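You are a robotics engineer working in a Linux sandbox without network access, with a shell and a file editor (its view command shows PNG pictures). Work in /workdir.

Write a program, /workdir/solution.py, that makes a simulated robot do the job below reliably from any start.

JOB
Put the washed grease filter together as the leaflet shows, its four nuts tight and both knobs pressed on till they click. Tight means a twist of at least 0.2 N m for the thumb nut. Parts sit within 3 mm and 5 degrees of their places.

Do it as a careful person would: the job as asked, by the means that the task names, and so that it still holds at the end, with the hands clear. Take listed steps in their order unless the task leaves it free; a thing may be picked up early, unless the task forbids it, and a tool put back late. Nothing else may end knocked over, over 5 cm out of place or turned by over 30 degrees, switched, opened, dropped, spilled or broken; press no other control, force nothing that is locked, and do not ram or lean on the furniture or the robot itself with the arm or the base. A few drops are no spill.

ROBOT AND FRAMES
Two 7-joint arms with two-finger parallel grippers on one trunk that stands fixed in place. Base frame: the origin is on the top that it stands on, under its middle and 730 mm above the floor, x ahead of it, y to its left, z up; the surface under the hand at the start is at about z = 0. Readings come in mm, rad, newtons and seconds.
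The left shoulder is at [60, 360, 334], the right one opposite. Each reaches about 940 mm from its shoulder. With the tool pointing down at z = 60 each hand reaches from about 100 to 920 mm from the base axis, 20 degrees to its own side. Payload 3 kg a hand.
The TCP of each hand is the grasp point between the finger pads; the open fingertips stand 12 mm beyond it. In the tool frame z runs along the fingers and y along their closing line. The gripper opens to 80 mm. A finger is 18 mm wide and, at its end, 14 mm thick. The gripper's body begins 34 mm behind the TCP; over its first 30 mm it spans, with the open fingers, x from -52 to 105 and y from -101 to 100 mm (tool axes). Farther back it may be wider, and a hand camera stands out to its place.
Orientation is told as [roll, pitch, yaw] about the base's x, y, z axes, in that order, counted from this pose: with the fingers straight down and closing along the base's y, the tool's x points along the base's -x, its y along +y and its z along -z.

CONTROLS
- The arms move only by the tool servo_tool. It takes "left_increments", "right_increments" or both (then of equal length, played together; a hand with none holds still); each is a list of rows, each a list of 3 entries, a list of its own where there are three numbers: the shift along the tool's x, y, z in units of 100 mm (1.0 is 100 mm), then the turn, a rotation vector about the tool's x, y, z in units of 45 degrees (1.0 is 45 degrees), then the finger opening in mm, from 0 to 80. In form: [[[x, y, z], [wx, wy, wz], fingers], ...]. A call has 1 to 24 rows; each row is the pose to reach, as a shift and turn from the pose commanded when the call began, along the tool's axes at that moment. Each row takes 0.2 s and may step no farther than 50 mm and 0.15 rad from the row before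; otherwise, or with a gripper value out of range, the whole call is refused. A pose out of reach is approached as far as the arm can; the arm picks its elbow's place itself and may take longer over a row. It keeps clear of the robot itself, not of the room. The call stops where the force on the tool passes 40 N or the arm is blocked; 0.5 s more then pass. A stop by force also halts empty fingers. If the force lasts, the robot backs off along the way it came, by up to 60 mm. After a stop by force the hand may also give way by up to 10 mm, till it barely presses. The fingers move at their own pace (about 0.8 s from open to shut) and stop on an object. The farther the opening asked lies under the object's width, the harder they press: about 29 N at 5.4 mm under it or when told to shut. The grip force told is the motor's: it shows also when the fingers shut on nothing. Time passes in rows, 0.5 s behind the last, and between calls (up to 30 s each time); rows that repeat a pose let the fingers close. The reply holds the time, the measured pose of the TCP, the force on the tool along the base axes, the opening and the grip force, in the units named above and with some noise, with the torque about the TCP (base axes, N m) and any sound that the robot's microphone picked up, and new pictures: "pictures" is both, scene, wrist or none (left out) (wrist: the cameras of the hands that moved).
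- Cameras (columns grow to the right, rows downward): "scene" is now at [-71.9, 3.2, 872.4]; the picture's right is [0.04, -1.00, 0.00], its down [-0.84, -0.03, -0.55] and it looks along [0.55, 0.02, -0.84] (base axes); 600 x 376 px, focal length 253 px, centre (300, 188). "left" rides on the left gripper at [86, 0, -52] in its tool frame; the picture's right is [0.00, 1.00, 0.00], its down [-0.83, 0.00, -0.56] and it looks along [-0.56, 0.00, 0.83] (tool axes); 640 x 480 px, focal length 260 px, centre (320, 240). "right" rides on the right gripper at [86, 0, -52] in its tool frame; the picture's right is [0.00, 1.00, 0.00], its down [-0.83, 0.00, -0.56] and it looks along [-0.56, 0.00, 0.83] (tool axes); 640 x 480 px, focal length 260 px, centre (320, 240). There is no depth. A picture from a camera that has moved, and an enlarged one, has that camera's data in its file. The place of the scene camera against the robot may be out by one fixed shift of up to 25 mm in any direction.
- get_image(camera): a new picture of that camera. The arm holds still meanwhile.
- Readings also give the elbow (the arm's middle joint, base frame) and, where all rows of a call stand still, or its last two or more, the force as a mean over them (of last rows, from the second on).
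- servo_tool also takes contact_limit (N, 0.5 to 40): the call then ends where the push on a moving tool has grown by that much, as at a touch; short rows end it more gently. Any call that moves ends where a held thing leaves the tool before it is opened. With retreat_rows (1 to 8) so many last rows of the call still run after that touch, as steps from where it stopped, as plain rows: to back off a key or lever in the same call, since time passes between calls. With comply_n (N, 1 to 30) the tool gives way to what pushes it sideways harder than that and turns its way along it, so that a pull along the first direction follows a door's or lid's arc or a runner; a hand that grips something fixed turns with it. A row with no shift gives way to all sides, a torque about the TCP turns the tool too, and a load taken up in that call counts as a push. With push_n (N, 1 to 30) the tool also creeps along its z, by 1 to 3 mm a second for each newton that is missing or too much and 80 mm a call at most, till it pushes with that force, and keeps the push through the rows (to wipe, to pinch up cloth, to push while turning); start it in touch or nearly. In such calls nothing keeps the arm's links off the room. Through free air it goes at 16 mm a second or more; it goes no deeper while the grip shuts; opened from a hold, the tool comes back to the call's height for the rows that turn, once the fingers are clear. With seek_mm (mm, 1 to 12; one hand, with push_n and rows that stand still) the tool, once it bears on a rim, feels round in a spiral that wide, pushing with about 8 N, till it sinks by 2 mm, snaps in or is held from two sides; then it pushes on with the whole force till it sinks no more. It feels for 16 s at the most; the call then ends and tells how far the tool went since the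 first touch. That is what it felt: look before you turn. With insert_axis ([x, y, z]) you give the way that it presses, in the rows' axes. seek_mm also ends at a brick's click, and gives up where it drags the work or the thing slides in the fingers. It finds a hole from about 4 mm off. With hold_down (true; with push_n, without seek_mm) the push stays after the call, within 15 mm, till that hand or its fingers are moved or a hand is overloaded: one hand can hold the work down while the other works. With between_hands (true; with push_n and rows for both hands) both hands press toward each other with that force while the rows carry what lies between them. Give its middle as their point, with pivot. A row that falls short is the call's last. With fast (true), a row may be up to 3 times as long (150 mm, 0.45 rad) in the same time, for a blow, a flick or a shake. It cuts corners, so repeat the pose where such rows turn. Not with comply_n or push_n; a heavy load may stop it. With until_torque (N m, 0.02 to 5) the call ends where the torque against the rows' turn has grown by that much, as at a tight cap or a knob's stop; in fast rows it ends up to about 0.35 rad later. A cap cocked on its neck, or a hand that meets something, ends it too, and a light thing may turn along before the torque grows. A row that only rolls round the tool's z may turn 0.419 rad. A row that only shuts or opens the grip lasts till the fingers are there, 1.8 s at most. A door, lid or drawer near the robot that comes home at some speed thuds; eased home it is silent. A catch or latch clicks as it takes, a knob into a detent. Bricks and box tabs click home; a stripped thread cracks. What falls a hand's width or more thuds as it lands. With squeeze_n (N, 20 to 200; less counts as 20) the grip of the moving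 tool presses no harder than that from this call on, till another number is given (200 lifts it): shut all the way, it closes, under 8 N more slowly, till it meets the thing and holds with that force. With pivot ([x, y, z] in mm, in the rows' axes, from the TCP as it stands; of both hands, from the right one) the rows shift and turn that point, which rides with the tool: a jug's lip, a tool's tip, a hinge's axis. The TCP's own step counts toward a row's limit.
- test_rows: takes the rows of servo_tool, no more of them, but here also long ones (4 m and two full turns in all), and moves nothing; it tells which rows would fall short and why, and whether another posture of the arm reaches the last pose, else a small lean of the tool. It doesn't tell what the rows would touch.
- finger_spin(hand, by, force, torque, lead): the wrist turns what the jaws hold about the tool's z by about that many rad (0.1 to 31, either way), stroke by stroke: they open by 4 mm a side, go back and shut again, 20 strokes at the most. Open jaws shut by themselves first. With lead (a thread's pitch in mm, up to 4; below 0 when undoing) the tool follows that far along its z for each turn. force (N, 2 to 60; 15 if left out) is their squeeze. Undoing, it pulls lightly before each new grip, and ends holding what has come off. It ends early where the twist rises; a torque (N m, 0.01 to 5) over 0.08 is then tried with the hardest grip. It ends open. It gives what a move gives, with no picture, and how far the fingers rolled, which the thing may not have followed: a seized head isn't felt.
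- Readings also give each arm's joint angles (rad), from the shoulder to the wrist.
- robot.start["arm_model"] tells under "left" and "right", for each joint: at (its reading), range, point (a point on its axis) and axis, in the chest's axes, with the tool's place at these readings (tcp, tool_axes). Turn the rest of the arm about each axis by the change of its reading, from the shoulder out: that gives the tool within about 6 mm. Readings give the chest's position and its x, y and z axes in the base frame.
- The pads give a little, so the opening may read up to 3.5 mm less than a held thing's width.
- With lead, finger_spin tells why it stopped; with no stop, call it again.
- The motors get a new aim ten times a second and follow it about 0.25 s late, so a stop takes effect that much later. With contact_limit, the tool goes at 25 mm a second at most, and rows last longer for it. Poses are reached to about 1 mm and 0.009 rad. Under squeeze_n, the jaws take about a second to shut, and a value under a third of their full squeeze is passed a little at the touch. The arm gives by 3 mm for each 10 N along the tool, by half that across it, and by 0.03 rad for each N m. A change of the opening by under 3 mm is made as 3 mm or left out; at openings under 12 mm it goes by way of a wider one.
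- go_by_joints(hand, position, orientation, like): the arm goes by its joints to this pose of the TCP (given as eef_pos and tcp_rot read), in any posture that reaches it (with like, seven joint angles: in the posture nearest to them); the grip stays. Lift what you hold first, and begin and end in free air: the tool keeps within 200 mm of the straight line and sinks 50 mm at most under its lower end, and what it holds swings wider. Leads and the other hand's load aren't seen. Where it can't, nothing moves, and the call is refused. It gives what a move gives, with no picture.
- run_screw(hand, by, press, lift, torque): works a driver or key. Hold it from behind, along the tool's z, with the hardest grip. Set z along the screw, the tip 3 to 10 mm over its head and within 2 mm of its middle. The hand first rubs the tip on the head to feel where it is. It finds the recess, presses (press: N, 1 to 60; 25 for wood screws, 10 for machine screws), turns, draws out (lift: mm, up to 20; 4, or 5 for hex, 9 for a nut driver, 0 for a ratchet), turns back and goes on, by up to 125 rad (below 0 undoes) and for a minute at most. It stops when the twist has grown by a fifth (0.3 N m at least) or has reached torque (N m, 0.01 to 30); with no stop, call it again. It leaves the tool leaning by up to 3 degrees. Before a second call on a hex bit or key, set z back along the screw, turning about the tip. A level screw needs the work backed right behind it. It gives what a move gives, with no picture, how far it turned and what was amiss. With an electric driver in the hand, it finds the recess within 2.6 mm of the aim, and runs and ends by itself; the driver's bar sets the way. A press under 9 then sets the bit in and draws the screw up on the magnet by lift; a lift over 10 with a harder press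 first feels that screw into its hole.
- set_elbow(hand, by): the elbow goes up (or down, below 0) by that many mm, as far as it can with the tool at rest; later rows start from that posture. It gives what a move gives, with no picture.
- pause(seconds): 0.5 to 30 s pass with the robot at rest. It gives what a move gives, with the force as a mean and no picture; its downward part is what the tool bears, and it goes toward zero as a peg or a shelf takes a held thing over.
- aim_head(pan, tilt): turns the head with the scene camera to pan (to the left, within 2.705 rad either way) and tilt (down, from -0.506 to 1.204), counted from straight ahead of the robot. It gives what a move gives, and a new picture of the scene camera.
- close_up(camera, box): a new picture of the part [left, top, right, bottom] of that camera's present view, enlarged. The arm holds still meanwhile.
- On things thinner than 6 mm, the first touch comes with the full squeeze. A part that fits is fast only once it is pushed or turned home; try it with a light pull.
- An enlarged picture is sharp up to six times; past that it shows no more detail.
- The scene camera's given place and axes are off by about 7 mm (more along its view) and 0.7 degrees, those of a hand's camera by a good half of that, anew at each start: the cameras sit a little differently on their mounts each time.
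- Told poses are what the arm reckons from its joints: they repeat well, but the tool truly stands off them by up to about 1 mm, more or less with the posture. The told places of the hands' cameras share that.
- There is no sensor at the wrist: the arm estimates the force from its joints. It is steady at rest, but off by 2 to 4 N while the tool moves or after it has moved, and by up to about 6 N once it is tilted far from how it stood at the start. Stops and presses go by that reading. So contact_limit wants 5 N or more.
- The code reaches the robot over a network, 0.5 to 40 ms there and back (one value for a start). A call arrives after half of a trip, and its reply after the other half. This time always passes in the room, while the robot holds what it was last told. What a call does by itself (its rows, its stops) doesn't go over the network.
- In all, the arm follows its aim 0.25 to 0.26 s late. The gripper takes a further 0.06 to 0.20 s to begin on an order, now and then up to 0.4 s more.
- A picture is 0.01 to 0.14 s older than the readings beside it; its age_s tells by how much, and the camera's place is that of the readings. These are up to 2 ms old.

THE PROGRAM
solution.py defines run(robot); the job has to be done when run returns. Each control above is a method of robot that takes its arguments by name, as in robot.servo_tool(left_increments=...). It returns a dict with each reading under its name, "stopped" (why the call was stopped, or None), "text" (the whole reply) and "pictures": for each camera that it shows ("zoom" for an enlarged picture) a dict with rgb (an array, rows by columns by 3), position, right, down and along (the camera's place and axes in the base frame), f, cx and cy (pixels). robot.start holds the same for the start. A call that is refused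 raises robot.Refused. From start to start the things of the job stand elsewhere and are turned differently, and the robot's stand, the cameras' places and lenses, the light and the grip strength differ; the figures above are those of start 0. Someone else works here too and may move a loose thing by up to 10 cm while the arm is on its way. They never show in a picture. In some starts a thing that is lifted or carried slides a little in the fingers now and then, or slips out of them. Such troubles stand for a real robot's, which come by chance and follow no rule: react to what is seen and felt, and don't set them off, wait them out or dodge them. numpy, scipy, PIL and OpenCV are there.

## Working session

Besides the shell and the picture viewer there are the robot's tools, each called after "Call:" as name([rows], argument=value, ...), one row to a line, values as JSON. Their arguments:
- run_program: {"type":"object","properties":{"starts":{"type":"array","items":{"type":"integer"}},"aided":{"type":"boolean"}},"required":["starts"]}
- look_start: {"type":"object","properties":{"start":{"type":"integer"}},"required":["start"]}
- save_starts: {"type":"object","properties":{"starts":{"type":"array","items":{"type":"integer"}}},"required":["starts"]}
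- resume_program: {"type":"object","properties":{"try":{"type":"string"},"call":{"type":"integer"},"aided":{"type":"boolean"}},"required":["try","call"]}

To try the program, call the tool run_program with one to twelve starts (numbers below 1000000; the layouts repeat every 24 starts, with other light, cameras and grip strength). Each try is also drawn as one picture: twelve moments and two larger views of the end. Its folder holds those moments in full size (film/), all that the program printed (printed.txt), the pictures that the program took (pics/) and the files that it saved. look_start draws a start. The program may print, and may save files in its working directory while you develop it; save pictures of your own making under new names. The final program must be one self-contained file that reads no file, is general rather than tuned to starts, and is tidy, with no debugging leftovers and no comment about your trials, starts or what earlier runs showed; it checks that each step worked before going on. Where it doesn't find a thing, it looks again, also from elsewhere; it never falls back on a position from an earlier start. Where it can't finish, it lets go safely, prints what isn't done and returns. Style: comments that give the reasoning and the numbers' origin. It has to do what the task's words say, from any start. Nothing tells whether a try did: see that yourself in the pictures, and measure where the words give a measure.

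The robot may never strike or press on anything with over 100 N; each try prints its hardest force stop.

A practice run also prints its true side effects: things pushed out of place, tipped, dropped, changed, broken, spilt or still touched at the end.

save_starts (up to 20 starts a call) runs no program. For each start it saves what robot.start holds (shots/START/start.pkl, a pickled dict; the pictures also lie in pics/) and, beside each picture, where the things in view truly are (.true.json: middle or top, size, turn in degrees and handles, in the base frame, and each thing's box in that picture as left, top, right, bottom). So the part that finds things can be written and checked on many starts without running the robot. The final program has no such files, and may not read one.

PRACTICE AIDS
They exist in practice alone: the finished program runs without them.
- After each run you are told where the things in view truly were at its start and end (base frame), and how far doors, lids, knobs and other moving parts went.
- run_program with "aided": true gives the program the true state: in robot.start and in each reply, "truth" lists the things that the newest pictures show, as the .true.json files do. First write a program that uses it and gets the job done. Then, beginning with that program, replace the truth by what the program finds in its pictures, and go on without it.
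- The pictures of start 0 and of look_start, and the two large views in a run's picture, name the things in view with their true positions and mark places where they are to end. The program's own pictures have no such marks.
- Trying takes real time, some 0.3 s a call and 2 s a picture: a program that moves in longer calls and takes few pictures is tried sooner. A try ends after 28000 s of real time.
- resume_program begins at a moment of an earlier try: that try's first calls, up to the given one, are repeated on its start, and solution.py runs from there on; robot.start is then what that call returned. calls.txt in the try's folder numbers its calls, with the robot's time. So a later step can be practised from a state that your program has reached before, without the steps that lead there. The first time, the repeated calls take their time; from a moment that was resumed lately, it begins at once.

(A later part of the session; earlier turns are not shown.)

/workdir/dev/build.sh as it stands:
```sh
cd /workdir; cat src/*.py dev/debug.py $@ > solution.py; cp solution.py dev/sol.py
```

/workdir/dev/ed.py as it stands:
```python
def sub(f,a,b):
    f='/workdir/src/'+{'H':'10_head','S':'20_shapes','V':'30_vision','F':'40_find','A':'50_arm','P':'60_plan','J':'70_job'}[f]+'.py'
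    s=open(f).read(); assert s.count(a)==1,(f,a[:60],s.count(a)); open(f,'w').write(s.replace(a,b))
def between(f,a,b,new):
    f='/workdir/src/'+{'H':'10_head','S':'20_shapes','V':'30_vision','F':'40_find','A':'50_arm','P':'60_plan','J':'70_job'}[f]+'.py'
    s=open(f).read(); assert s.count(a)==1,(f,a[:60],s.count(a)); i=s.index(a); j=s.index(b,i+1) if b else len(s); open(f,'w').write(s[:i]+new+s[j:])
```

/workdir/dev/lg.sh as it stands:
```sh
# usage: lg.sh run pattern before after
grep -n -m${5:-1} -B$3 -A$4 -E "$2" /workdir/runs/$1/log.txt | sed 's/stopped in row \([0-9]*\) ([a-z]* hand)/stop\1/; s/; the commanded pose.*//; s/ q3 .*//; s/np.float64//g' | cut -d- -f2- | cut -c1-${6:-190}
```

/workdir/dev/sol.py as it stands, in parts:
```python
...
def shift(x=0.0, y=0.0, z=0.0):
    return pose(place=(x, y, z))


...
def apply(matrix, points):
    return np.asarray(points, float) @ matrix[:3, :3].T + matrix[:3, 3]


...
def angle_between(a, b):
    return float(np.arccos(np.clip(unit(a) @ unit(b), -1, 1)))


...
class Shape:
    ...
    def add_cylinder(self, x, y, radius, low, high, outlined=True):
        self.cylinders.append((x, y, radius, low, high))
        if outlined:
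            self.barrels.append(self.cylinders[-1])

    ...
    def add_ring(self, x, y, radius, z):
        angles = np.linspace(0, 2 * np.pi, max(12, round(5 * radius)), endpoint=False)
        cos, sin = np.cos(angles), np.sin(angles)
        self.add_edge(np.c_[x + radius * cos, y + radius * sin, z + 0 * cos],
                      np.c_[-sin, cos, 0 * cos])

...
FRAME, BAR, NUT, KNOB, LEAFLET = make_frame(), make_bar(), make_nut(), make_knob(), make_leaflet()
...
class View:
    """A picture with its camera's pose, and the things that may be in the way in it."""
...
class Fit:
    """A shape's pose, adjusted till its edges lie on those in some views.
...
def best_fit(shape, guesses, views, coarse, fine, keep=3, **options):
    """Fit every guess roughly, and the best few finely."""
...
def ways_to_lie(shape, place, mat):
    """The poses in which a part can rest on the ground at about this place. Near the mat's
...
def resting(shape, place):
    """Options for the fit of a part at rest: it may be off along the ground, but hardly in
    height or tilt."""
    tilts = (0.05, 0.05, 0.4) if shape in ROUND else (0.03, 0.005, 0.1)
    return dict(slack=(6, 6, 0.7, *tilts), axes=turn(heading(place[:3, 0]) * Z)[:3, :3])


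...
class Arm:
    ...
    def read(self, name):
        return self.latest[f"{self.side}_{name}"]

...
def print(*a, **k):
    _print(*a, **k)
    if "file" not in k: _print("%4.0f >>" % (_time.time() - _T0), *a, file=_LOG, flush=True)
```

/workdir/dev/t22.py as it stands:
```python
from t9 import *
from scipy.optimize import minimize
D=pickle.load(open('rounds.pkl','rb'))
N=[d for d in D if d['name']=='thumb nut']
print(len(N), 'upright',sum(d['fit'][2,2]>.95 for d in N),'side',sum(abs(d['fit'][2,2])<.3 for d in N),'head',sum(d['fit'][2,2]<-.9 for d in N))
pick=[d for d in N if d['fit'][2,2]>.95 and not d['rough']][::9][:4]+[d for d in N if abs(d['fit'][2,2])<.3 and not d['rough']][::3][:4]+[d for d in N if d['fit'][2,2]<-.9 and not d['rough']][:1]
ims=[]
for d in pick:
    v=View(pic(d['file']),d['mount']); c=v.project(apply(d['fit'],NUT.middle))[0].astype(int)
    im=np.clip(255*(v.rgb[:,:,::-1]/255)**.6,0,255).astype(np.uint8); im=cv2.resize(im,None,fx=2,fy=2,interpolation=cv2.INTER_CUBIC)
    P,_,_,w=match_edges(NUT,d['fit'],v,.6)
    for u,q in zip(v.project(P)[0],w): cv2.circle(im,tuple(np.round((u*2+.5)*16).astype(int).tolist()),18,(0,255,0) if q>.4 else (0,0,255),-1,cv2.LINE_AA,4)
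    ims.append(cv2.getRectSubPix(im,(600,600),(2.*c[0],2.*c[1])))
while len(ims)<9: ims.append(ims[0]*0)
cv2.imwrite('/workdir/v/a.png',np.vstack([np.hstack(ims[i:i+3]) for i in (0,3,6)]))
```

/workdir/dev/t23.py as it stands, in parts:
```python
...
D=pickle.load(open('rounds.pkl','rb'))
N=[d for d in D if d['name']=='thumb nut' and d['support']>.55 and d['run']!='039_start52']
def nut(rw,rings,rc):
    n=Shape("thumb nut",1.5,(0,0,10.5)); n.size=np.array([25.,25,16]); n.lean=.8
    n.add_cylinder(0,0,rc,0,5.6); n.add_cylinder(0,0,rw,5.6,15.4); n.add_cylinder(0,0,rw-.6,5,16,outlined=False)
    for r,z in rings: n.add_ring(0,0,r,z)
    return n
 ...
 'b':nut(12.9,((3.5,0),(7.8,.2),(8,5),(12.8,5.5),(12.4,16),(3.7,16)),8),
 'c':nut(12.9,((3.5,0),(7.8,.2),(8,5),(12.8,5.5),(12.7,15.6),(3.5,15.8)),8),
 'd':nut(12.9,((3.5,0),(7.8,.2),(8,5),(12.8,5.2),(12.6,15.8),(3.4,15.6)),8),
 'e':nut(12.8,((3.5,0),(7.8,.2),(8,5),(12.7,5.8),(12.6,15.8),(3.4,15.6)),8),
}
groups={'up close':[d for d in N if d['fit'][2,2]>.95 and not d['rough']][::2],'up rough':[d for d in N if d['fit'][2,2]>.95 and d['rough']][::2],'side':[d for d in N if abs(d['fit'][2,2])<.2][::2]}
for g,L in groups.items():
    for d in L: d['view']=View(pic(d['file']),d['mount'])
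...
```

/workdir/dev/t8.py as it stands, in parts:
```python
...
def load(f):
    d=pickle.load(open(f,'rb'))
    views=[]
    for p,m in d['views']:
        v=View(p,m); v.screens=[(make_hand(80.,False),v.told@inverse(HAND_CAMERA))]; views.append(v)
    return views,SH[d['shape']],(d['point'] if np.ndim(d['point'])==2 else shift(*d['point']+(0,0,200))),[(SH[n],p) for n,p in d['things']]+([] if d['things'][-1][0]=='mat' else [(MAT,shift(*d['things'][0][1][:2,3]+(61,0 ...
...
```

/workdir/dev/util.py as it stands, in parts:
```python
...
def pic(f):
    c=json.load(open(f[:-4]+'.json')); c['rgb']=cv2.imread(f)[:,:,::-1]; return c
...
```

```bash
cd /workdir/dev; python3 - <<'E'
s=open('t23.py').read()
i=s.index(" 'a':"); j=s.index("}\ngroups")
s=s[:i]+''' 'c':nut(12.9,((3.5,0),(7.8,.2),(8,5),(12.8,5.5),(12.7,15.6),(3.5,15.8)),8),
 'f':nut(13,((3.5,0),(7.8,.2),(8,5),(12.9,5.2),(12.6,15.8),(3.5,15.8)),8),
 'g':nut(13,((3.5,0),(7.8,.2),(8,5),(12.9,5.2),(12.8,15.7),(3.5,15.8)),8),
 'h':nut(13,((3.5,0),(7.8,.2),(8,5),(12.9,5.0),(12.7,15.8),(3.5,16)),8),
 'i':nut(13,((3.5,0),(7.8,.2),(8,5),(13,5.4),(12.7,15.8),(3.6,16)),8),
'''+s[j:]
open('t23.py','w').write(s)
E
python3 t23.py; cat > t22k.py <<'E'
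s=open('t22.py').read().replace("'thumb nut'","'knob'").replace("NUT","KNOB").replace("[::9]","[::5]").replace("[::3]","")
exec(s)
E
python3 t22k.py
```

```text
up close 27 old [ 0.71 51.7   0.64  2.48] [0.05 6.08 0.16 0.68]
up close 27 c [ 0.84 68.8   0.52  1.67] [0.04 5.   0.19 0.57]
up close 27 f [ 0.83 67.81  0.2   1.92] [0.04 5.83 0.22 1.08]
up close 27 g [ 0.85 70.12  0.09  1.64] [0.03 4.39 0.19 0.71]
up close 27 h [ 0.83 67.8   0.05  1.97] [0.04 5.03 0.18 0.99]
up close 27 i [ 0.83 68.63  0.09  1.89] [0.05 6.08 0.2  0.85]
up rough 26 old [ 0.63 40.62  0.29  1.86] [0.06 7.6  0.1  0.64]
up rough 26 c [ 0.8  64.08  0.42  1.85] [0.06 8.94 0.15 0.64]
up rough 26 f [ 0.8  62.83  0.26  2.18] [0.07 9.34 0.14 0.96]
up rough 26 g [ 0.82 66.48  0.09  1.82] [0.06 9.06 0.15 0.58]
up rough 26 h [ 0.81 64.89  0.09  2.2 ] [0.07 9.34 0.14 0.71]
up rough 26 i [ 0.81 65.15  0.11  2.13] [0.07 9.41 0.14 0.74]
side 15 old [ 0.7  60.66  0.18  0.31] [0.02 4.18 0.06 0.39]
side 15 c [ 0.71 62.86  0.31  0.75] [0.02 3.08 0.06 0.3 ]
side 15 f [ 0.76 71.91  0.08  0.82] [0.02 3.36 0.07 0.19]
side 15 g [ 0.75 69.88  0.14  0.87] [0.02 3.63 0.04 0.23]
side 15 h [ 0.75 70.19 -0.02  0.9 ] [0.02 3.73 0.09 0.21]
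side 15 i [ 0.75 70.48  0.1   0.83] [0.02 4.   0.06 0.2 ]
54 upright 46 side 2 head 4
```

View /workdir/v/a.png

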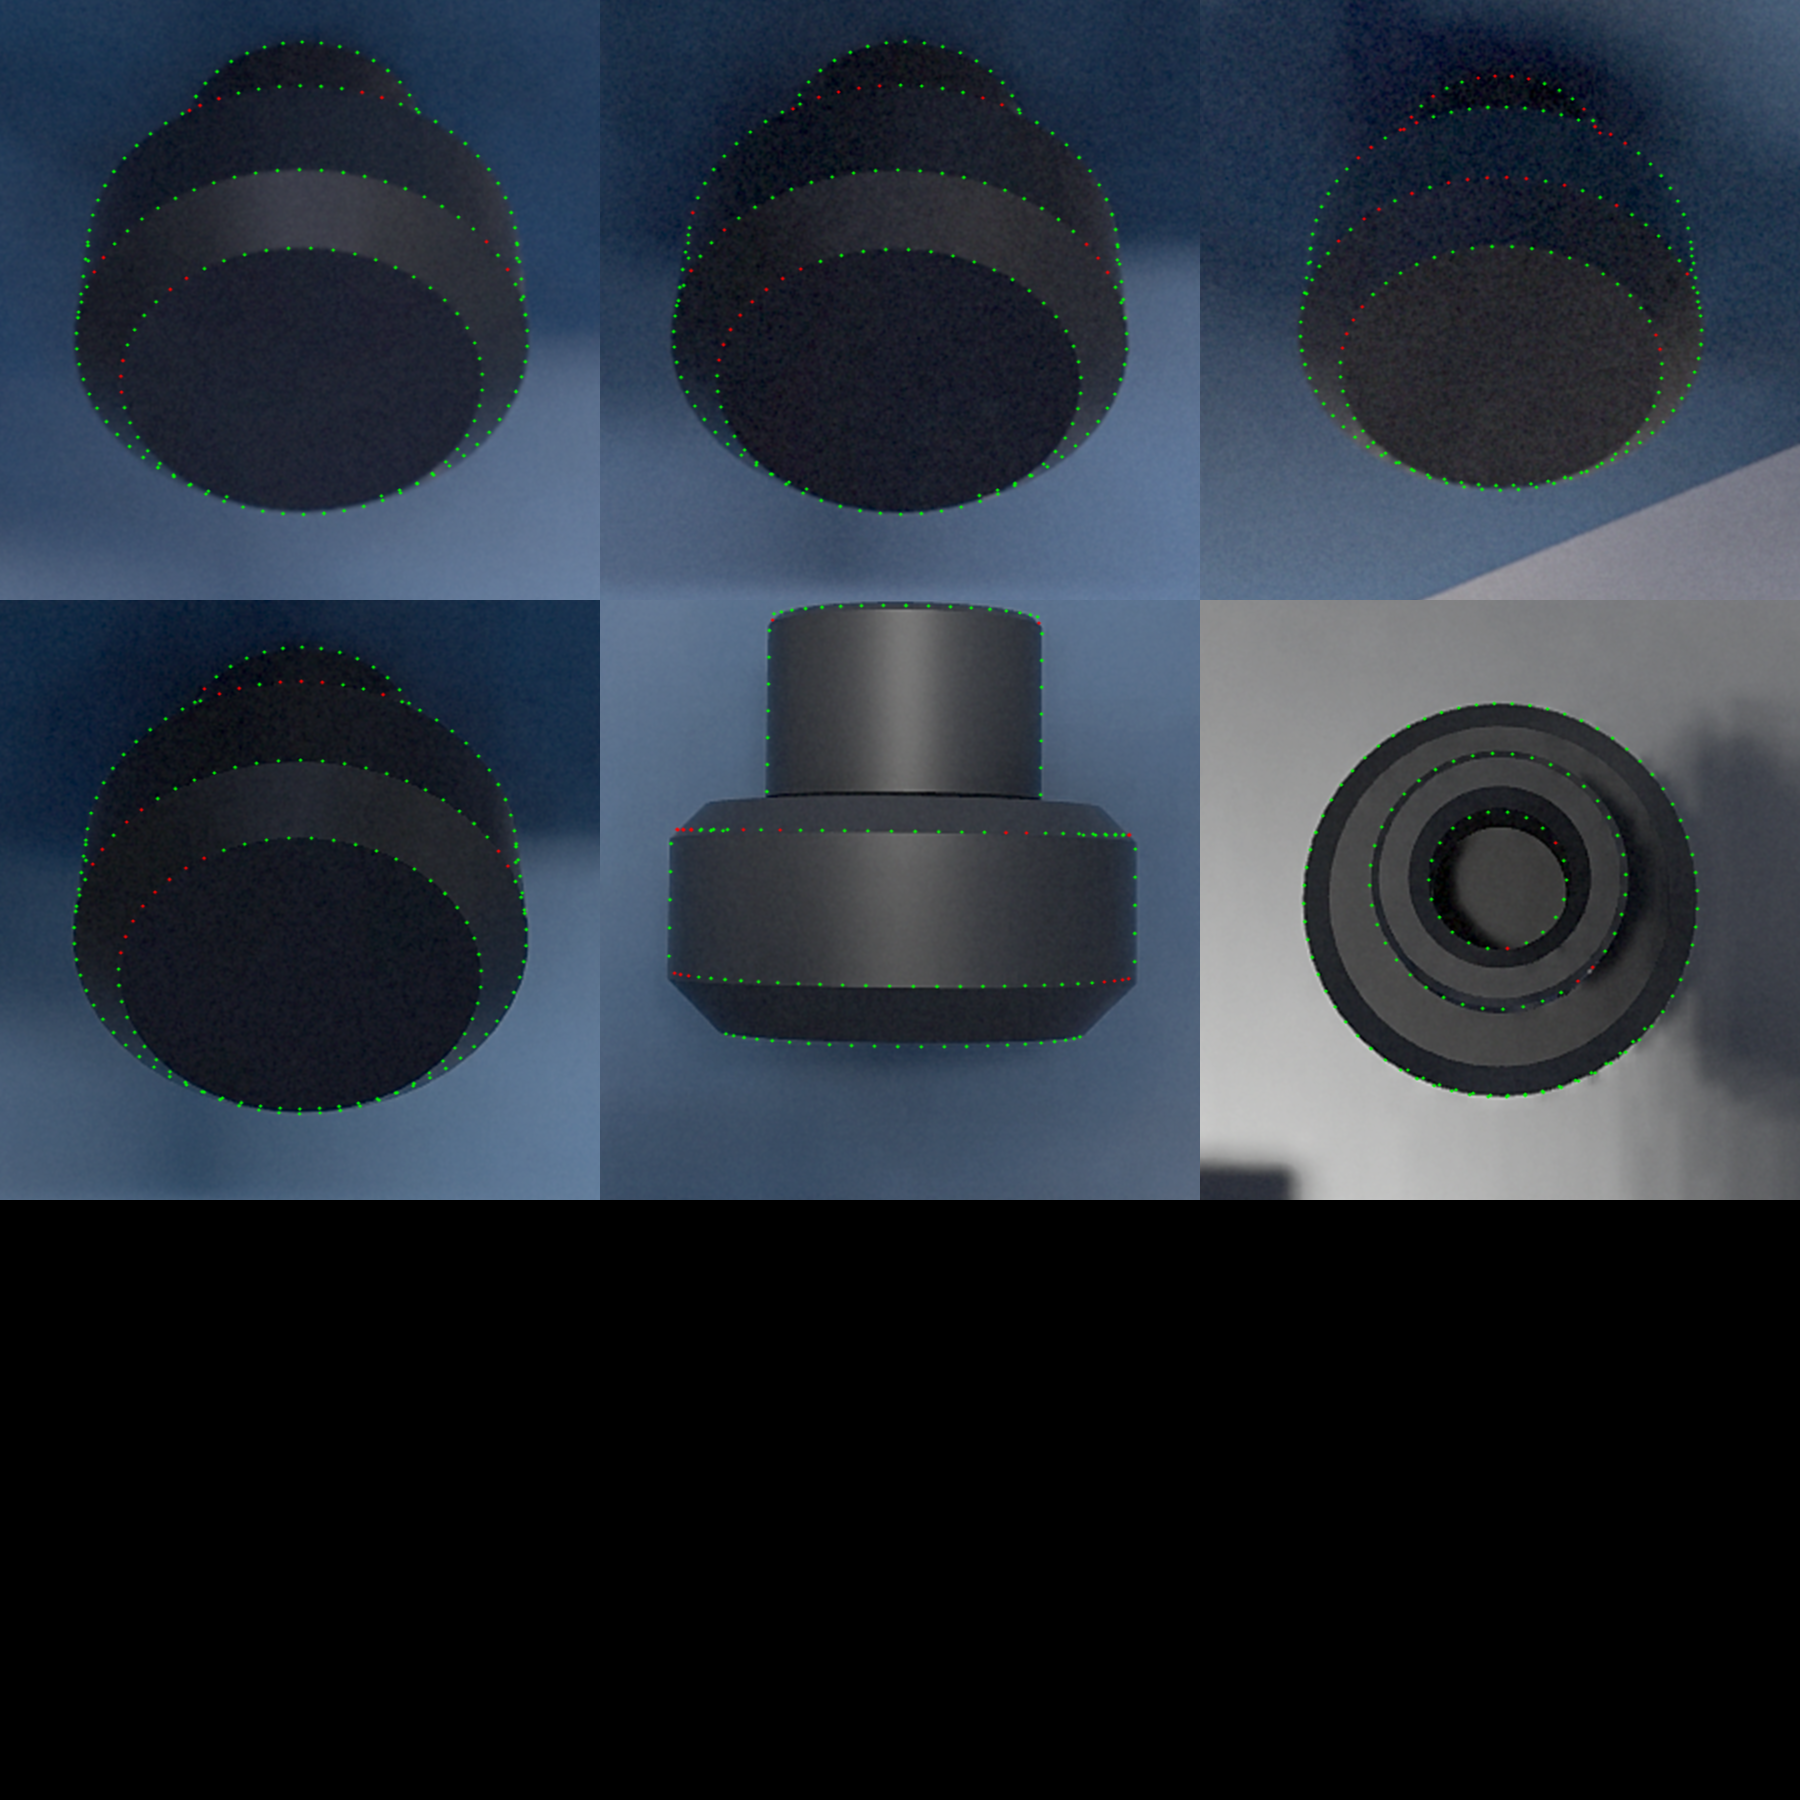

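```bash
cd /workdir; PYTHONPATH=dev python3 - <<'E'
from ed import *
between("S",'    nut.add_cylinder(0, 0, 7.5, 0, 5.6)','        nut.add_ring(','''    nut.add_cylinder(0, 0, 8, 0, 5.6)
    nut.add_cylinder(0, 0, 13, 5.6, 15.4)
    nut.add_cylinder(0, 0, 12.4, 5, 16, outlined=False)
    for radius, z in ((3.5, 0), (7.8, 0.2), (8, 5), (12.9, 5.2), (12.8, 15.7), (3.5, 15.8)):
''')
E
sh dev/build.sh; cd dev; cat > t24.py <<'E'
from t9 import *
D=pickle.load(open('rounds.pkl','rb'))
for i,d in enumerate(D):
    if d['name']!='thumb nut' or not d['rough']: continue
    if d['run']=='039_start53' and d['k']>140: continue
    v=View(pic(d['file']),d['mount']); m=apply(d['was'],NUT.middle)
    onmat = m[2]>15.5 if d['was'][2,2]>.9 else m[2]>17
    mat=shift(m[0]+(0 if onmat else 400),m[1])
    guesses=[shift(x,y)@w for w in ways_to_lie(NUT,d['was'],mat) for x in (-6,0,6) for y in (-6,0,6)]
    fits=sorted((Fit(NUT,g,[v],(3,2,1.5),**resting(NUT,d['was'])) for g in guesses),key=lambda f:-f.score)
    best=best_fit(NUT,[f.place for f in fits[:3]],[v],(1.5,),(1.2,.8,.6),**resting(NUT,d['was']))
    rival=next(f for f in fits if angle_between(f.place[:3,2],best.place[:3,2])>.5)
    rf=Fit(NUT,rival.place,[v],(1.2,.8,.6),**resting(NUT,d['was']))
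    t=lambda p: round(np.degrees(angle_between(p[:3,2],Z)))
    nx=D[i+1]
    if t(best.place)>12 or t(d['fit'])>12 or best.score-rf.score<20: print(d['run'][-2:],d['k'],'was',t(d['was']),'old',t(d['fit']),d['support'],'close',nx['support'],'| new',t(best.place),'%.2f %.0f coarse %.0f'%(best.support,best.score,fits[0].score),'rival',t(rf.place),'%.0f coarse %.0f'%(rf.score,rival.score))
E
time python3 t24.py
```

```text
50 147 was 46 old 45 0.73 close 0.7 | new 47 0.84 76 coarse 80 rival 2 18 coarse 36
50 150 was 1 old 47 0.6 close 0.31 | new 3 0.84 69 coarse 74 rival 51 37 coarse 61
51 134 was 90 old 89 0.74 close 0.7 | new 91 0.81 77 coarse 66 rival 89 37 coarse 28
52 179 was 42 old 47 0.88 close 0.71 | new 46 0.84 54 coarse 65 rival 45 40 coarse 41
52 189 was 0 old 3 0.9 close 0.85 | new 4 0.74 41 coarse 57 rival 177 39 coarse 42
52 192 was 3 old 46 0.66 close 0.31 | new 3 0.83 68 coarse 69 rival 50 35 coarse 50
53 137 was 91 old 90 0.68 close 0.77 | new 91 0.74 67 coarse 62 rival 89 29 coarse 27
54 113 was 1 old 43 0.63 close 0.49 | new 2 0.87 73 coarse 73 rival 48 43 coarse 54
54 121 was 3 old 43 0.57 close 0.33 | new 3 0.76 59 coarse 74 rival 48 37 coarse 56
54 130 was 4 old 47 0.69 close 0.36 | new 7 0.81 65 coarse 61 rival 48 39 coarse 52
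55 155 was 44 old 1 0.6 close 0.31 | new 38 0.61 40 coarse 35 rival 3 27 coarse 34
55 160 was 17 old 19 0.75 close 0.77 | new 2 0.44 17 coarse 23 rival 44 7 coarse 22
56 145 was 90 old 92 0.69 close 0.75 | new 91 0.72 69 coarse 70 rival 89 37 coarse 37
56 155 was 50 old 49 0.68 close 0.72 | new 52 0.81 76 coarse 55 rival 97 24 coarse 27
58 128 was 4 old 47 0.58 close 0.32 | new 2 0.78 60 coarse 73 rival 51 36 coarse 58
58 148 was 90 old 90 0.71 close 0.8 | new 89 0.76 78 coarse 64 rival 90 35 coarse 29
real	0m57.312s
user	0m57.292s
sys	0m0.107s
```

```bash
cd /workdir; sh dev/lg.sh 039_start55 "isn't between" 22 26 1 170; echo ------; sh dev/lg.sh 039_start57 "didn't close" 6 26 1 170; grep -a '!!' runs/039_start57/log.txt | cut -c1-200
```

```text
1816 push 8 {'seek_mm': 3} stop5: it sank and bears again None [-5.3, 1.8, -11.0]
1816 over True (1.7 -5.7 6.6|-0.1 0.2 -0.0)
1834 stroke 0.83 False 24.8 [-2.0, -4.3, 0.7] [517.1 165.2  71.6] None
1856 stroke 1.66 False 24.8 [-2.8, -1.5, 1.8] [516.5 165.9  70.5] None
1874 stroke 2.49 False 24.8 [-6.1, 1.4, 2.4] [516.1 166.1  69.4] None
1895 stroke 3.31 False 24.8 [-1.2, -3.0, 1.3] [516.5 165.5  68.9] None
1917 stroke 4.14 False 24.8 [-1.0, -3.0, 0.8] [516.6 165.6  68.2] None
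1942 stroke 4.97 True 24.8 [-4.2, -1.2, 1.8] [516.1 165.9  67.2] None
1958 stroke 5.8 True 24.8 [-3.3, -2.1, 1.5] [515.9 166.1  66.5] None
1970 stroke 6.08 True 25.1 [-1.3, -2.0, 1.6] [517.7 165.2  66.4] stop8: the torque grew by the 
1978 stroke 6.1 True 24.8 [-3.2, -2.4, 2.5] [516.6 165.5  66.9] stop3: the torque grew by the 
1984 confirm thumb nut 0.64 (3.5 -4.1 -0.7|1.2 1.1 0.0) frame 0.48
k145 k146 1988 inspect thumb nut 0.61 (477.6 432.2 8.6|0.2 -2.2 -2.3) was (477.4 432.7 8.1|1.4 -1.0 -0.6)
k147 1989 pick left True (0.0 0.0 14.5|0.0 0.0 75.0) 39.0
1990 inspect thumb nut 0.78 (476.9 432.2 9.7|2.4 -1.7 -0.1) was (477.2 432.2 8.6|-0.0 0.0 -2.3)
k148 1997 shut 25.1 32.3 (-0.1 -0.4 -0.8|0.1 -0.1 0.1)
2009 load 0.8 (1.1 -0.3 0.9|-0.1 0.9 0.0) in hand (1.3 -0.3 15.4|0 gap 25.1
k149 2009 frame 0.5 118 (1.1 0.0 0.6|0.0 0.2 0.0)
k150 2014 load 0.81 (-0.2 0.3 -0.1|-0.1 -0.2 0.0) in hand (1.0 0.0 15.3|0. gap 25.1
k151 2020 lowered [-2.6, 2.5, 1.9] (-0.6 -0.5 17.0|0.2 -0.1 -0.2)
2032 push 8 {'seek_mm': 3} stop5: it sank and bears again None [3.6, 1.8, -5.2]
2032 over True (-4.8 -0.2 11.6|0.5 -0.1 -0.3)
240:2043 >> Trying again: the thumb nut isn't between the fingers.
2045 elbow left 10.48 [ 1.2  0.7 -0.4] [ 1.1  0.7 -0.3] 5.39 (-0.2 0.0 0.2|-0.0 -0.1 -0.0) None
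2065 fallen [(0.69, 84, 84, False, '(548 -110 21)', 'roll -5'), (0.69, 83, 83, False, '(548 -110 21)', 'roll -5'), (0.69, 83, 83, False, '(548 -110 21)', 'roll -7'), (0.1
k152 k153 k154 2078 untwisted [0.1, 0.0, -0.1, 2.0, 0.0, 1.1, 0.0] (619.8 360.3 343.8|0.1 -0.1 0.1)
2106 parts k0.7(635 -342) k0.6(413 -381) t0.5(548 -110)
2122 parts k0.7(635 -342) k0.6(413 -381) t0.5(548 -110)
2152 inspect thumb nut 0.6 (550.4 -108.8 8.0|-0.3 -0.9 0.2) was (551.6 -117.2 13.0|-36.8 -25.0 -19.8)
k155 2154 pick right True (0.0 0.0 14.5|0.0 0.0 0.0) 39.0
2158 inspect thumb nut 0.31 (549.9 -108.1 8.0|-0.4 0.6 0.2) was (550.2 -108.7 8.0|0.0 0.0 0.2)
k156 2158 >> Trying again: a thumb nut doesn't lie as it was thought to.
2177 fallen [(0.64, 107, 107, True, '(548 -110 21)', 'roll -8'), (0.64, 107, 107, True, '(548 -110 21)', 'roll -6'), (0.64, 106, 106, True, '(548 -110 21)', 'roll -7'), (
k157 k158 k159 2190 inspect thumb nut 0.75 (545.2 -110.4 11.1|-7.8 16.9 -1.8) was (544.9 -111.0 10.7|-7.2 15.8 -2.1)
k160 2194 pick right False (-0.3 -0.4 13.5|7.6 -6.9 2.4) 39.0
2196 inspect thumb nut 0.77 (544.7 -110.1 11.4|-7.3 17.9 -5.9) was (545.2 -110.4 11.1|-7.8 16.9 -1.8)
k161 2202 shut 25.4 32.0 (-0.1 -0.5 -0.1|0.2 -0.2 -0.1)
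2205 load 0.43 (-9.8 -0.7 9.1|-1.0 21.6 0.3) in hand (-3.7 -1.8 21.0| gap 25.4
k162 2207 aside (647.4 -13.4 25.0|23.5 -23.5 87.8) part (649.2 0.3 8.6|-3.8 -6.1 86.9)
2215 elbow right 31.14 [-0.2  0.8  0.7] [0.1 0.7 0.4] 5.94 (-0.4 -0.0 -0.9|0.1 -0.2 -0.3) None
2235 inspect thumb nut 0.55 (647.1 -6.4 8.6|0.1 -2.7 0.1) was (649.4 1.0 9.0|-3.5 -6.1 87.1)
k163 2237 pick left True (0.0 0.0 14.5|0.0 0.0 15.0) 39.0
2239 inspect thumb nut 0.76 (646.9 -6.5 9.6|0.6 -3.4 -0.1) was (646.6 -6.4 8.6|-0.0 0.0 0.1)
k164 2246 shut 24.8 31.7 (-0.0 -0.6 -0.8|-0.3 0.1 0.1)
2254 load 0.82 (0.7 0.0 0.8|0.2 0.6 -0.0) in hand (0.9 -0.0 15.3|0 gap 24.8
k165 2254 frame 0.71 116 (1.0 1.5 1.4|-0.0 -0.1 0.2)
k166 2259 load 0.82 (0.0 -0.2 -0.0|0.1 -0.0 -0.0) in hand (0.9 -0.3 15.3|0 gap 24.8
k167 2266 lowered [-0.1, -2.4, 2.1] (0.3 0.1 17.4|0.2 0.0 0.0)
2275 push 8 {'seek_mm': 3} stop5: it sank and bears again None [-0.6, 2.0, -11.0]
------
1036 over True (0.8 0.1 1.0|0.0 -0.1 -0.2)
1044 confirm clamp bar 0.53 (1.7 0.5 2.1|0.8 0.2 -0.4) frame 0.62
k103 k104 1054 inspect thumb nut 0.61 (397.2 270.8 8.7|-2.6 1.0 2.3) was (394.9 269.9 8.2|-3.1 2.5 -0.7)
k105 1057 pick left True (0.0 0.0 14.5|-0.0 -0.0 -135.0) 39.0
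1060 inspect thumb nut 0.59 (400.0 268.6 8.9|-2.1 0.7 2.2) was (397.4 271.3 8.7|-0.0 0.0 2.3)
k106 1064 shut 0.0 17.9 (0.1 0.6 0.8|0.0 0.3 -0.0)
142:1064 >> Trying again: the fingers didn't close on the thumb nut.
1099 fallen [(0.7, 142, 142, True, '(470 219 20)', 'roll -4'), (0.7, 142, 142, True, '(470 220 20)', 'roll -4'), (0.69, 141, 141, True, '(470 220 20)', 'roll -3'), (0.09,
k107 k108 k109 1111 inspect thumb nut 0.72 (470.9 219.2 9.8|-4.6 -4.3 -12.9) was (471.3 218.8 9.3|-3.7 -6.8 -0.1)
k110 1112 pick left True (0.0 0.0 14.5|0.0 0.0 -75.0) 39.0
1114 inspect thumb nut 0.75 (469.7 220.5 10.5|-0.1 0.0 -12.8) was (470.3 220.1 9.8|0.0 0.0 -12.9)
k111 1121 shut 25.2 22.8 (0.0 0.0 -0.5|0.2 0.1 0.1)
1124 load 0.84 (0.6 0.1 0.8|-0.0 0.6 -0.0) in hand (0.7 0.1 15.3|-0 gap 25.2
k112 1130 load 0.82 (0.3 -0.2 0.1|-0.0 -0.1 0.0) in hand (1.0 -0.1 15.3|- gap 25.2
k113 1130 frame 0.57 157 (1.5 0.0 2.0|0.0 -0.0 -0.0)
k114 1136 load 0.79 (0.2 0.3 -0.1|-0.0 0.1 0.0) in hand (1.2 0.3 15.2|-0 gap 25.2
k115 1140 lowered [-1.3, -0.3, 0.8] (-0.0 -0.3 16.0|-0.1 0.1 0.2)
1149 push 8 {'seek_mm': 3} stop5: it sank and bears again None [-0.1, 0.8, -9.2]
1149 over True (0.2 0.5 6.4|-0.3 0.4 0.1)
1154 Q1 left servo_tool [ 1.8  0.3 -1.1  2.8  0.9  0.3  1.2] (375.3 182.4 72.5|-0.2 0.0 74.7)
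1157 Q1 left servo_tool [ 1.8  0.3 -1.1  2.8  0.9  0.3  1.2] (375.2 182.3 72.6|-0.2 0.0 74.7)
1169 stroke 0.83 False 24.9 [0.3, -4.3, -0.3] [375.5 180.9  72.5] None
1173 Q1 left servo_tool [ 1.8  0.3 -1.   2.8  0.9  0.3  1.2] (375.5 182.3 72.4|-0.2 -0.0 74.9)
1176 Q1 left servo_tool [ 1.8  0.3 -1.   2.8  0.9  0.3  1.2] (375.8 182.1 72.4|-0.2 -0.0 74.4)
1189 stroke 1.66 False 24.9 [-2.1, -2.2, 0.5] [374.4 181.7  71.7] None
1194 Q1 left servo_tool [ 1.8  0.3 -1.   2.8  0.9  0.3  1.2] (375.1 182.4 71.3|-0.4 -0.0 75.0)
1197 Q1 left servo_tool [ 1.7  0.3 -1.   2.8  0.9  0.3  1.2] (375.5 182.3 71.4|-0.4 0.3 74.5)
1212 stroke 2.49 False 24.9 [-3.4, 0.4, 0.2] [374.5 181.8  70.6] None
1218 Q1 left servo_tool [ 1.8  0.3 -1.   2.8  0.9  0.3  1.2] (375.2 182.5 70.0|0.1 0.1 74.9)
1220 Q1 left servo_tool [ 1.8  0.3 -1.   2.8  0.9  0.3  1.2] (375.4 182.4 70.1|0.0 -0.0 74.7)
1234 stroke 3.31 False 24.9 [-3.1, -0.1, 1.7] [374.5 181.9  69.4] None
1239 Q1 left servo_tool [ 1.7  0.3 -1.   2.8  0.9  0.3  1.2] (375.5 182.8 69.5|-0.2 -0.0 74.9)
1242 Q1 left servo_tool [ 1.7  0.3 -1.   2.8  0.9  0.3  1.2] (375.7 182.8 69.5|-0.2 -0.1 74.3)
1260 !! stop1: the force on the tool p None
2161 !! None snap
2217 !! None snap
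```

```bash
cd /workdir; sh dev/lg.sh 039_start58 "slid too far" 8 18 1 170; echo ------; sh dev/lg.sh 039_start59 "slid too far" 7 6 4 170
```

```text
k96  835 seated None [-2.9, 0.1, 4.1] (0.9 0.8 -1.1|-0.0 0.6 0.1)
 844 confirm long baffle 0.71 (1.1 0.1 0.8|0.2 -0.8 0.1) frame 0.62
k97 k98  851 inspect clamp bar 0.71 (570.5 12.6 7.8|-0.3 -0.3 90.0) was (571.1 12.6 8.0|-0.5 -0.6 90.1)
k99  854 pick left True (0.0 0.0 14.5|0.0 0.0 180.0) 30.0
 856 inspect clamp bar 0.72 (570.5 12.1 8.1|-0.5 -0.4 90.0) was (570.5 12.6 7.8|-0.3 -0.3 90.0)
k100  865 shut 23.7 41.4 (-0.0 0.6 1.0|-0.2 0.1 0.2)
 873 load 0.59 (1.5 0.2 -1.8|0.3 -0.7 -0.2) in hand (1.3 0.1 12.7|-1 gap 23.7
k101  873 frame 0.73 191 (0.5 -0.9 0.2|-0.1 0.0 -0.0)
128:k102  875 >> Trying again: the clamp bar has slid too far in the fingers.
 877 load 0.6 (2.2 -0.2 -1.2|0.0 1.2 -0.0) in hand (3.8 -0.1 11.4|0 gap 23.7
k103  882 aside (492.2 292.1 21.5|0.0 0.0 0.0) part (488.4 292.0 10.1|-0.8 -0.4 -179.7)
 992 parts k0.8(519 -505) k0.7(613 -410) t0.4(684 228)
1021 parts t0.8(327 198) t0.8(334 364) k0.8(519 -505) t0.7(652 429) c0.7(492 293) k0.7(613 -410) c0.6(627 12) t0.4(684 228)
1050 inspect clamp bar 0.7 (626.6 12.1 7.8|-0.3 -0.4 90.0) was (627.7 12.4 8.2|-0.4 -0.3 90.1)
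k104 1051 pick left True (0.0 0.0 14.5|0.0 0.0 180.0) 38.0
1053 inspect clamp bar 0.69 (626.3 12.4 8.1|-0.4 -0.5 90.0) was (626.5 12.1 7.8|-0.3 -0.4 90.0)
k105 1059 shut 23.7 40.8 (0.0 -0.2 0.1|0.4 -0.0 -0.2)
1066 load 0.65 (0.6 -0.1 -1.1|0.1 -0.3 0.1) in hand (0.5 -0.2 13.4|0 gap 23.7
k106 1066 frame 0.65 186 (1.2 0.5 1.7|0.0 -0.1 -0.1)
k107 1072 load 0.6 (1.4 0.2 -0.6|0.0 -0.1 -0.1) in hand (1.9 0.1 12.8|0. gap 23.7
k108 1078 lowered [-2.0, -1.9, -0.2] (0.6 -0.4 1.9|0.2 0.3 0.0)
1078 over True (0.6 -0.4 1.9|0.2 0.3 0.0)
1084 confirm clamp bar 0.56 (1.8 -0.7 2.0|-0.5 0.1 -0.1) frame 0.61
k109 k110 1092 inspect clamp bar 0.67 (491.6 292.3 8.4|-0.5 0.3 -179.8) was (492.1 293.5 7.8|0.1 6.5 -179.7)
k111 1095 pick left True (0.0 0.0 14.5|0.0 0.0 0.0) 38.0
1097 inspect clamp bar 0.71 (492.2 292.3 8.9|-0.7 -0.6 -179.9) was (491.6 292.3 8.4|-0.5 0.3 -179.8)
k112 1103 shut 23.5 40.6 (-0.2 -0.5 0.0|-0.0 0.1 -0.1)
------
1065 confirm long baffle 0.67 (-0.5 -0.2 -0.8|-0.1 -0.3 0.1) frame 0.65
k98 k99 1073 inspect clamp bar 0.74 (585.2 14.6 7.8|0.1 -0.0 91.1) was (586.0 16.5 7.8|-0.3 -0.5 91.0)
k100 1080 pick left True (0.0 0.0 14.5|0.0 0.0 180.0) 30.0
1082 inspect clamp bar 0.73 (585.1 14.9 7.9|0.3 0.2 91.1) was (585.3 14.6 7.8|0.1 -0.0 91.1)
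k101 1089 shut 23.7 29.0 (-0.1 0.9 0.2|0.1 -0.2 -0.2)
1094 load 0.7 (0.7 -0.3 -1.8|0.2 -0.2 -0.0) in hand (0.6 -0.3 12.7|- gap 23.7
k102 1094 frame 0.76 183 (0.6 -0.6 0.4|-0.2 0.0 -0.1)
136:k103 1096 >> Trying again: the clamp bar has slid too far in the fingers.
1099 load 0.72 (0.6 -0.0 -0.1|-0.1 -0.1 0.0) in hand (1.2 -0.3 12.7|0 gap 23.7
k104 1115 aside (510.3 -231.6 45.7|-15.7 0.0 179.3) part (513.7 -231.3 33.4|0.1 -9.6 -0.0)
1138 untwisted [0.1, 0.0, -0.1, 2.0, 0.0, 1.1, -0.0] (619.9 -360.0 343.9|0.2 -0.1 -0.1)
1149 untwisted [0.0, 0.0, -0.0, 2.0, -0.0, 1.1, 0.0] (620.0 360.1 344.0|0.1 0.1 -0.1)
1185 parts c0.7(642 14) c0.6(515 -232) k0.6(622 -445) k0.6(655 -393) t0.2(697 225)
1206 parts t0.8(413 300) t0.8(410 386) t0.8(653 318) t0.8(560 443) c0.8(515 -230) c0.7(642 14) k0.6(622 -445) k0.6(655 -393)
1235 inspect clamp bar 0.73 (641.6 15.9 8.0|0.1 -0.0 91.1) was (642.2 14.5 8.1|-0.6 -0.5 90.8)
k105 1237 pick left True (0.0 0.0 14.5|0.0 0.0 180.0) 38.0
1239 inspect clamp bar 0.69 (641.2 16.2 8.1|0.3 0.0 91.1) was (641.6 15.9 8.0|0.1 -0.0 91.1)
k106 1246 shut 23.7 28.7 (0.3 0.5 0.2|-0.2 -0.1 0.1)
1253 load 0.66 (1.8 0.0 -1.9|0.3 0.2 -0.0) in hand (1.8 -0.0 12.6|0 gap 23.7
k107 1253 frame 0.75 192 (0.1 -0.3 2.2|-0.2 0.3 -0.1)
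149:k108 1255 >> Trying again: the clamp bar has slid too far in the fingers.
1258 load 0.69 (-1.3 -0.2 1.1|0.0 -0.8 -0.2) in hand (0.3 -0.3 13.7|- gap 23.7
k109 1259 aside (646.6 -19.1 23.3|-0.0 -0.0 -90.0) part (646.4 -18.8 9.5|-0.2 0.7 90.2)
1312 parts c0.7(646 -20) c0.7(514 -232) k0.6(654 -393) k0.6(622 -445) t0.2(696 228)
1328 parts t0.8(413 300) t0.8(410 386) t0.8(653 318) t0.8(560 443) c0.7(516 -230) c0.7(646 -20) k0.6(654 -393) k0.6(622 -445)
1358 inspect clamp bar 0.61 (646.1 -20.5 8.4|0.3 0.1 90.1) was (646.5 -20.9 8.3|-0.7 -0.7 90.2)
k110 1359 pick right True (0.0 0.0 14.5|0.0 0.0 0.0) 38.0
-
1406 confirm clamp bar 0.45 (-0.4 -0.7 1.3|-0.4 -0.4 -0.0) frame 0.57
k115 k116 1416 inspect clamp bar 0.64 (513.9 -232.1 8.1|0.1 -0.5 179.5) was (516.0 -230.7 7.4|0.2 2.7 179.7)
k117 1420 pick right True (0.0 0.0 14.5|0.0 0.0 180.0) 38.0
1422 inspect clamp bar 0.61 (513.8 -232.4 8.4|0.2 0.6 179.5) was (513.9 -232.1 8.1|0.1 -0.5 179.6)
k118 1429 shut 23.7 28.8 (-0.4 0.1 0.9|-0.0 -0.3 -0.1)
1439 load 0.67 (1.4 0.3 -1.9|-0.0 -0.0 0.2) in hand (1.4 0.3 12.6|0. gap 23.7
k119 1439 frame 0.63 132 (-1.7 0.5 0.2|0.3 0.1 -0.1)
171:k120 1441 >> Trying again: the clamp bar has slid too far in the fingers.
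1445 load 0.68 (0.2 -0.0 0.3|-0.1 -0.5 0.1) in hand (1.5 0.3 12.9|0. gap 23.7
k121 1445 aside (646.0 15.9 22.3|0.0 0.0 90.0) part (645.7 14.4 9.4|0.3 0.5 -90.3)
1493 parts k0.6(622 -445) k0.6(655 -393) t0.2(697 224)
1504 parts t0.8(413 300) t0.8(410 386) t0.8(653 318) t0.8(560 443) k0.6(622 -445) c0.6(646 18) k0.6(655 -393)
1526 inspect clamp bar 0.69 (646.2 17.1 8.0|-0.2 -0.3 90.3) was (646.7 18.5 7.9|-0.6 -0.8 90.2)
k122 1527 pick left True (0.0 0.0 14.5|0.0 0.0 180.0) 38.0
1529 inspect clamp bar 0.69 (645.9 16.9 8.3|0.0 -0.2 90.3) was (646.3 17.1 8.0|-0.2 -0.3 90.3)
k123 1536 shut 23.7 28.5 (0.2 -0.5 -0.2|-0.1 -0.0 0.1)
1546 load 0.67 (3.8 -0.1 -1.7|0.2 0.1 -0.2) in hand (3.9 -0.2 12.8|0 gap 23.7
k124 1546 frame 0.68 137 (0.0 1.0 2.4|0.0 -0.0 0.4)
182:k125 1548 >> Trying again: the clamp bar has slid too far in the fingers.
1551 load 0.69 (-2.8 0.5 0.9|0.3 -0.7 -0.0) in hand (0.9 0.2 13.7|-0 gap 23.7
k126 1551 aside (646.6 -19.1 23.3|-0.0 -0.0 -90.0) part (646.9 -18.2 9.6|-0.1 0.8 90.2)
1597 parts k0.6(623 -446) k0.6(655 -393) t0.2(696 225)
1609 parts t0.8(412 300) t0.8(410 386) t0.8(654 319) t0.8(559 442) k0.6(623 -446) k0.6(655 -393) c0.6(647 -16)
1637 inspect clamp bar 0.64 (646.4 -19.1 8.4|0.3 0.3 89.7) was (647.4 -16.3 8.1|-0.4 -0.6 89.9)
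k127 1638 pick right True (0.0 0.0 14.5|0.0 0.0 0.0) 38.0
```

```bash
cd /workdir; for s in 48 49 50 51 52 53 54 55 56 57 58 59; do echo "== $s $(grep -a -c Q1 runs/039_start$s/log.txt)"; grep -a Q1 runs/039_start$s/log.txt | sed 's/^\(k[0-9]* \)*//' | awk '{k=$2 $3 int($1/150)} k!=p{print} {p=k}' | cut -c1-130 | head -5; done; sh dev/lg.sh 039_start57 '!! stop1' 3 14 1 150;  sh dev/lg.sh 039_start55 '5.3, 1.8, -11' 9 1 1 150
```

```text
== 48 9
1409 Q1 left servo_tool [ 1.4  0.5 -0.4  2.1  0.4  0.6  1.6] (380.0 -113.7 72.5|0.0 0.2 48.1)
1511 Q1 left servo_tool [ 1.4  0.5 -0.4  2.1  0.4  0.5  1.6] (379.6 -114.6 69.1|-0.2 0.4 48.2)
== 49 6
1196 Q1 left servo_tool [ 1.4 -0.3 -1.8  2.  -0.3  1.  -0.3] (561.4 620.6 299.1|-0.1 0.1 -0.3)
1460 Q1 left servo_tool [ 1.6 -0.1 -1.9  2.1 -0.1  1.  -0.3] (577.9 546.0 311.6|0.1 -0.0 -0.1)
== 50 1
1890 Q1 left servo_tool [ 1.4 -0.  -1.4  2.1 -0.   1.1  0.1] (605.4 343.7 329.0|-0.1 -0.1 6.0)
== 51 0
== 52 0
== 53 0
== 54 0
== 55 0
== 56 6
2215 Q1 right servo_tool [-1.4  0.3  1.8  2.4 -0.4  0.8 -3.1] (510.5 -214.4 218.7|-0.2 -0.1 -150.2)
== 57 27
1154 Q1 left servo_tool [ 1.8  0.3 -1.1  2.8  0.9  0.3  1.2] (375.3 182.4 72.5|-0.2 0.0 74.7)
1218 Q1 left servo_tool [ 1.8  0.3 -1.   2.8  0.9  0.3  1.2] (375.2 182.5 70.0|0.1 0.1 74.9)
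1812 Q1 left servo_tool [ 1.5  0.  -1.2  2.6  0.1  0.6  1.5] (478.6 199.2 158.5|0.2 -0.0 67.5)
== 58 23
1209 Q1 left servo_tool [ 1.6  0.2 -0.9  2.8  0.6  0.3  1.4] (357.6 155.4 73.1|0.1 -0.1 69.6)
1351 Q1 left servo_tool [ 1.6  0.2 -0.8  2.8  0.6  0.2  1.4] (357.5 154.7 69.4|-0.0 -0.2 69.1)
== 59 0
1254 stroke 4.14 False 24.9 [-5.5, 0.1, 1.6] [374.5 182.   68.8] None
1259 Q1 left servo_tool [ 1.7  0.3 -1.   2.8  0.9  0.3  1.2] (374.0 182.5 68.3|-0.1 0.1 75.0)
1260 Q1 left servo_tool [ 1.7  0.3 -1.   2.8  0.9  0.3  1.2] (375.0 181.9 69.5|-0.1 0.1 74.5)
172:1260 !! stop1: the force on the tool p None
1274 stroke 4.97 True 24.6 [-2.6, -2.0, 3.0] [374.2 181.8  68.6] None
1279 Q1 left servo_tool [ 1.6  0.3 -0.9  2.8  0.8  0.3  1.2] (374.9 182.5 69.2|-0.2 -0.1 74.8)
1282 Q1 left servo_tool [ 1.6  0.3 -0.9  2.8  0.8  0.3  1.2] (375.2 182.4 69.2|-0.3 -0.1 74.8)
1294 stroke 5.8 True 24.6 [-3.0, -3.0, 2.1] [373.7 181.9  68.3] None
1302 Q1 left servo_tool [ 1.6  0.3 -0.9  2.8  0.8  0.3  1.3] (375.1 182.1 68.1|-0.2 -0.2 75.0)
1305 Q1 left servo_tool [ 1.6  0.3 -0.9  2.8  0.8  0.3  1.2] (375.1 182.1 68.0|-0.2 -0.2 74.3)
1314 stroke 6.31 True 24.9 [0.7, -1.4, -0.2] [375.3 182.1  67.8] stop11: the torque grew by the 
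1319 Q1 left servo_tool [ 1.6  0.2 -0.9  2.8  0.8  0.3  1.3] (374.1 182.9 68.1|-0.0 -0.3 74.7)
1322 Q1 left servo_tool [ 1.6  0.2 -0.9  2.8  0.8  0.3  1.3] (374.9 182.7 68.2|-0.0 -0.3 74.7)
1326 Q1 left servo_tool [ 1.4  0.2 -0.8  2.8  0.6  0.2  0.8] (375.4 182.2 68.1|0.1 -0.1 39.6)
1326 stroke 6.41 True 24.9 [0.0, -0.5, 1.2] [375.4 182.2  68.1] stop4: the torque grew by the 
1328 Q1 left servo_tool [ 1.4  0.2 -0.8  2.8  0.6  0.2  0.8] (375.4 182.2 68.1|0.1 -0.1 39.6)
1330 Q1 left servo_tool [ 1.6 -0.1 -1.2  2.8 -0.4  0.4  1.5] (375.8 182.1 118.6|0.2 -0.1 39.6)
1332 Q1 left servo_tool [ 1.6 -0.2 -1.1  2.7 -0.3  0.6  1.5] (405.1 145.9 158.6|0.3 -0.0 39.6)
1762 confirm thumb nut 0.6 (3.4 -3.3 0.9|1.1 0.8 0.0) frame 0.45
k138 k139 1768 inspect thumb nut 0.61 (662.0 311.4 8.5|1.1 -1.4 0.9) was (662.3 311.6 8.1|0.5 -0.4 0.1)
k140 1770 pick left True (0.0 0.0 14.5|0.0 0.0 30.0) 39.0
1772 inspect thumb nut 0.8 (661.9 311.1 9.6|1.5 -2.8 1.6) was (661.8 311.2 8.5|0.0 -0.0 0.9)
k141 1778 shut 25.1 31.8 (-0.1 0.8 -0.7|0.2 -0.0 -0.2)
1790 load 0.79 (1.2 0.3 0.4|-0.1 0.7 0.0) in hand (1.4 0.3 14.9|0. gap 25.1
k142 1790 frame 0.37 136 (0.4 -1.1 0.6|-0.1 0.2 -0.4)
k143 1795 load 0.78 (-0.3 -0.2 0.3|-0.1 0.0 0.0) in hand (1.1 0.2 15.2|0. gap 25.1
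k144 1801 lowered [-0.7, -1.2, 2.1] (0.5 -0.1 17.5|-0.1 0.1 -0.1)
5.3, 1.8, -11.0]
1816 over True (1.7 -5.7 6.6|-0.1 0.2 -0.0)
```

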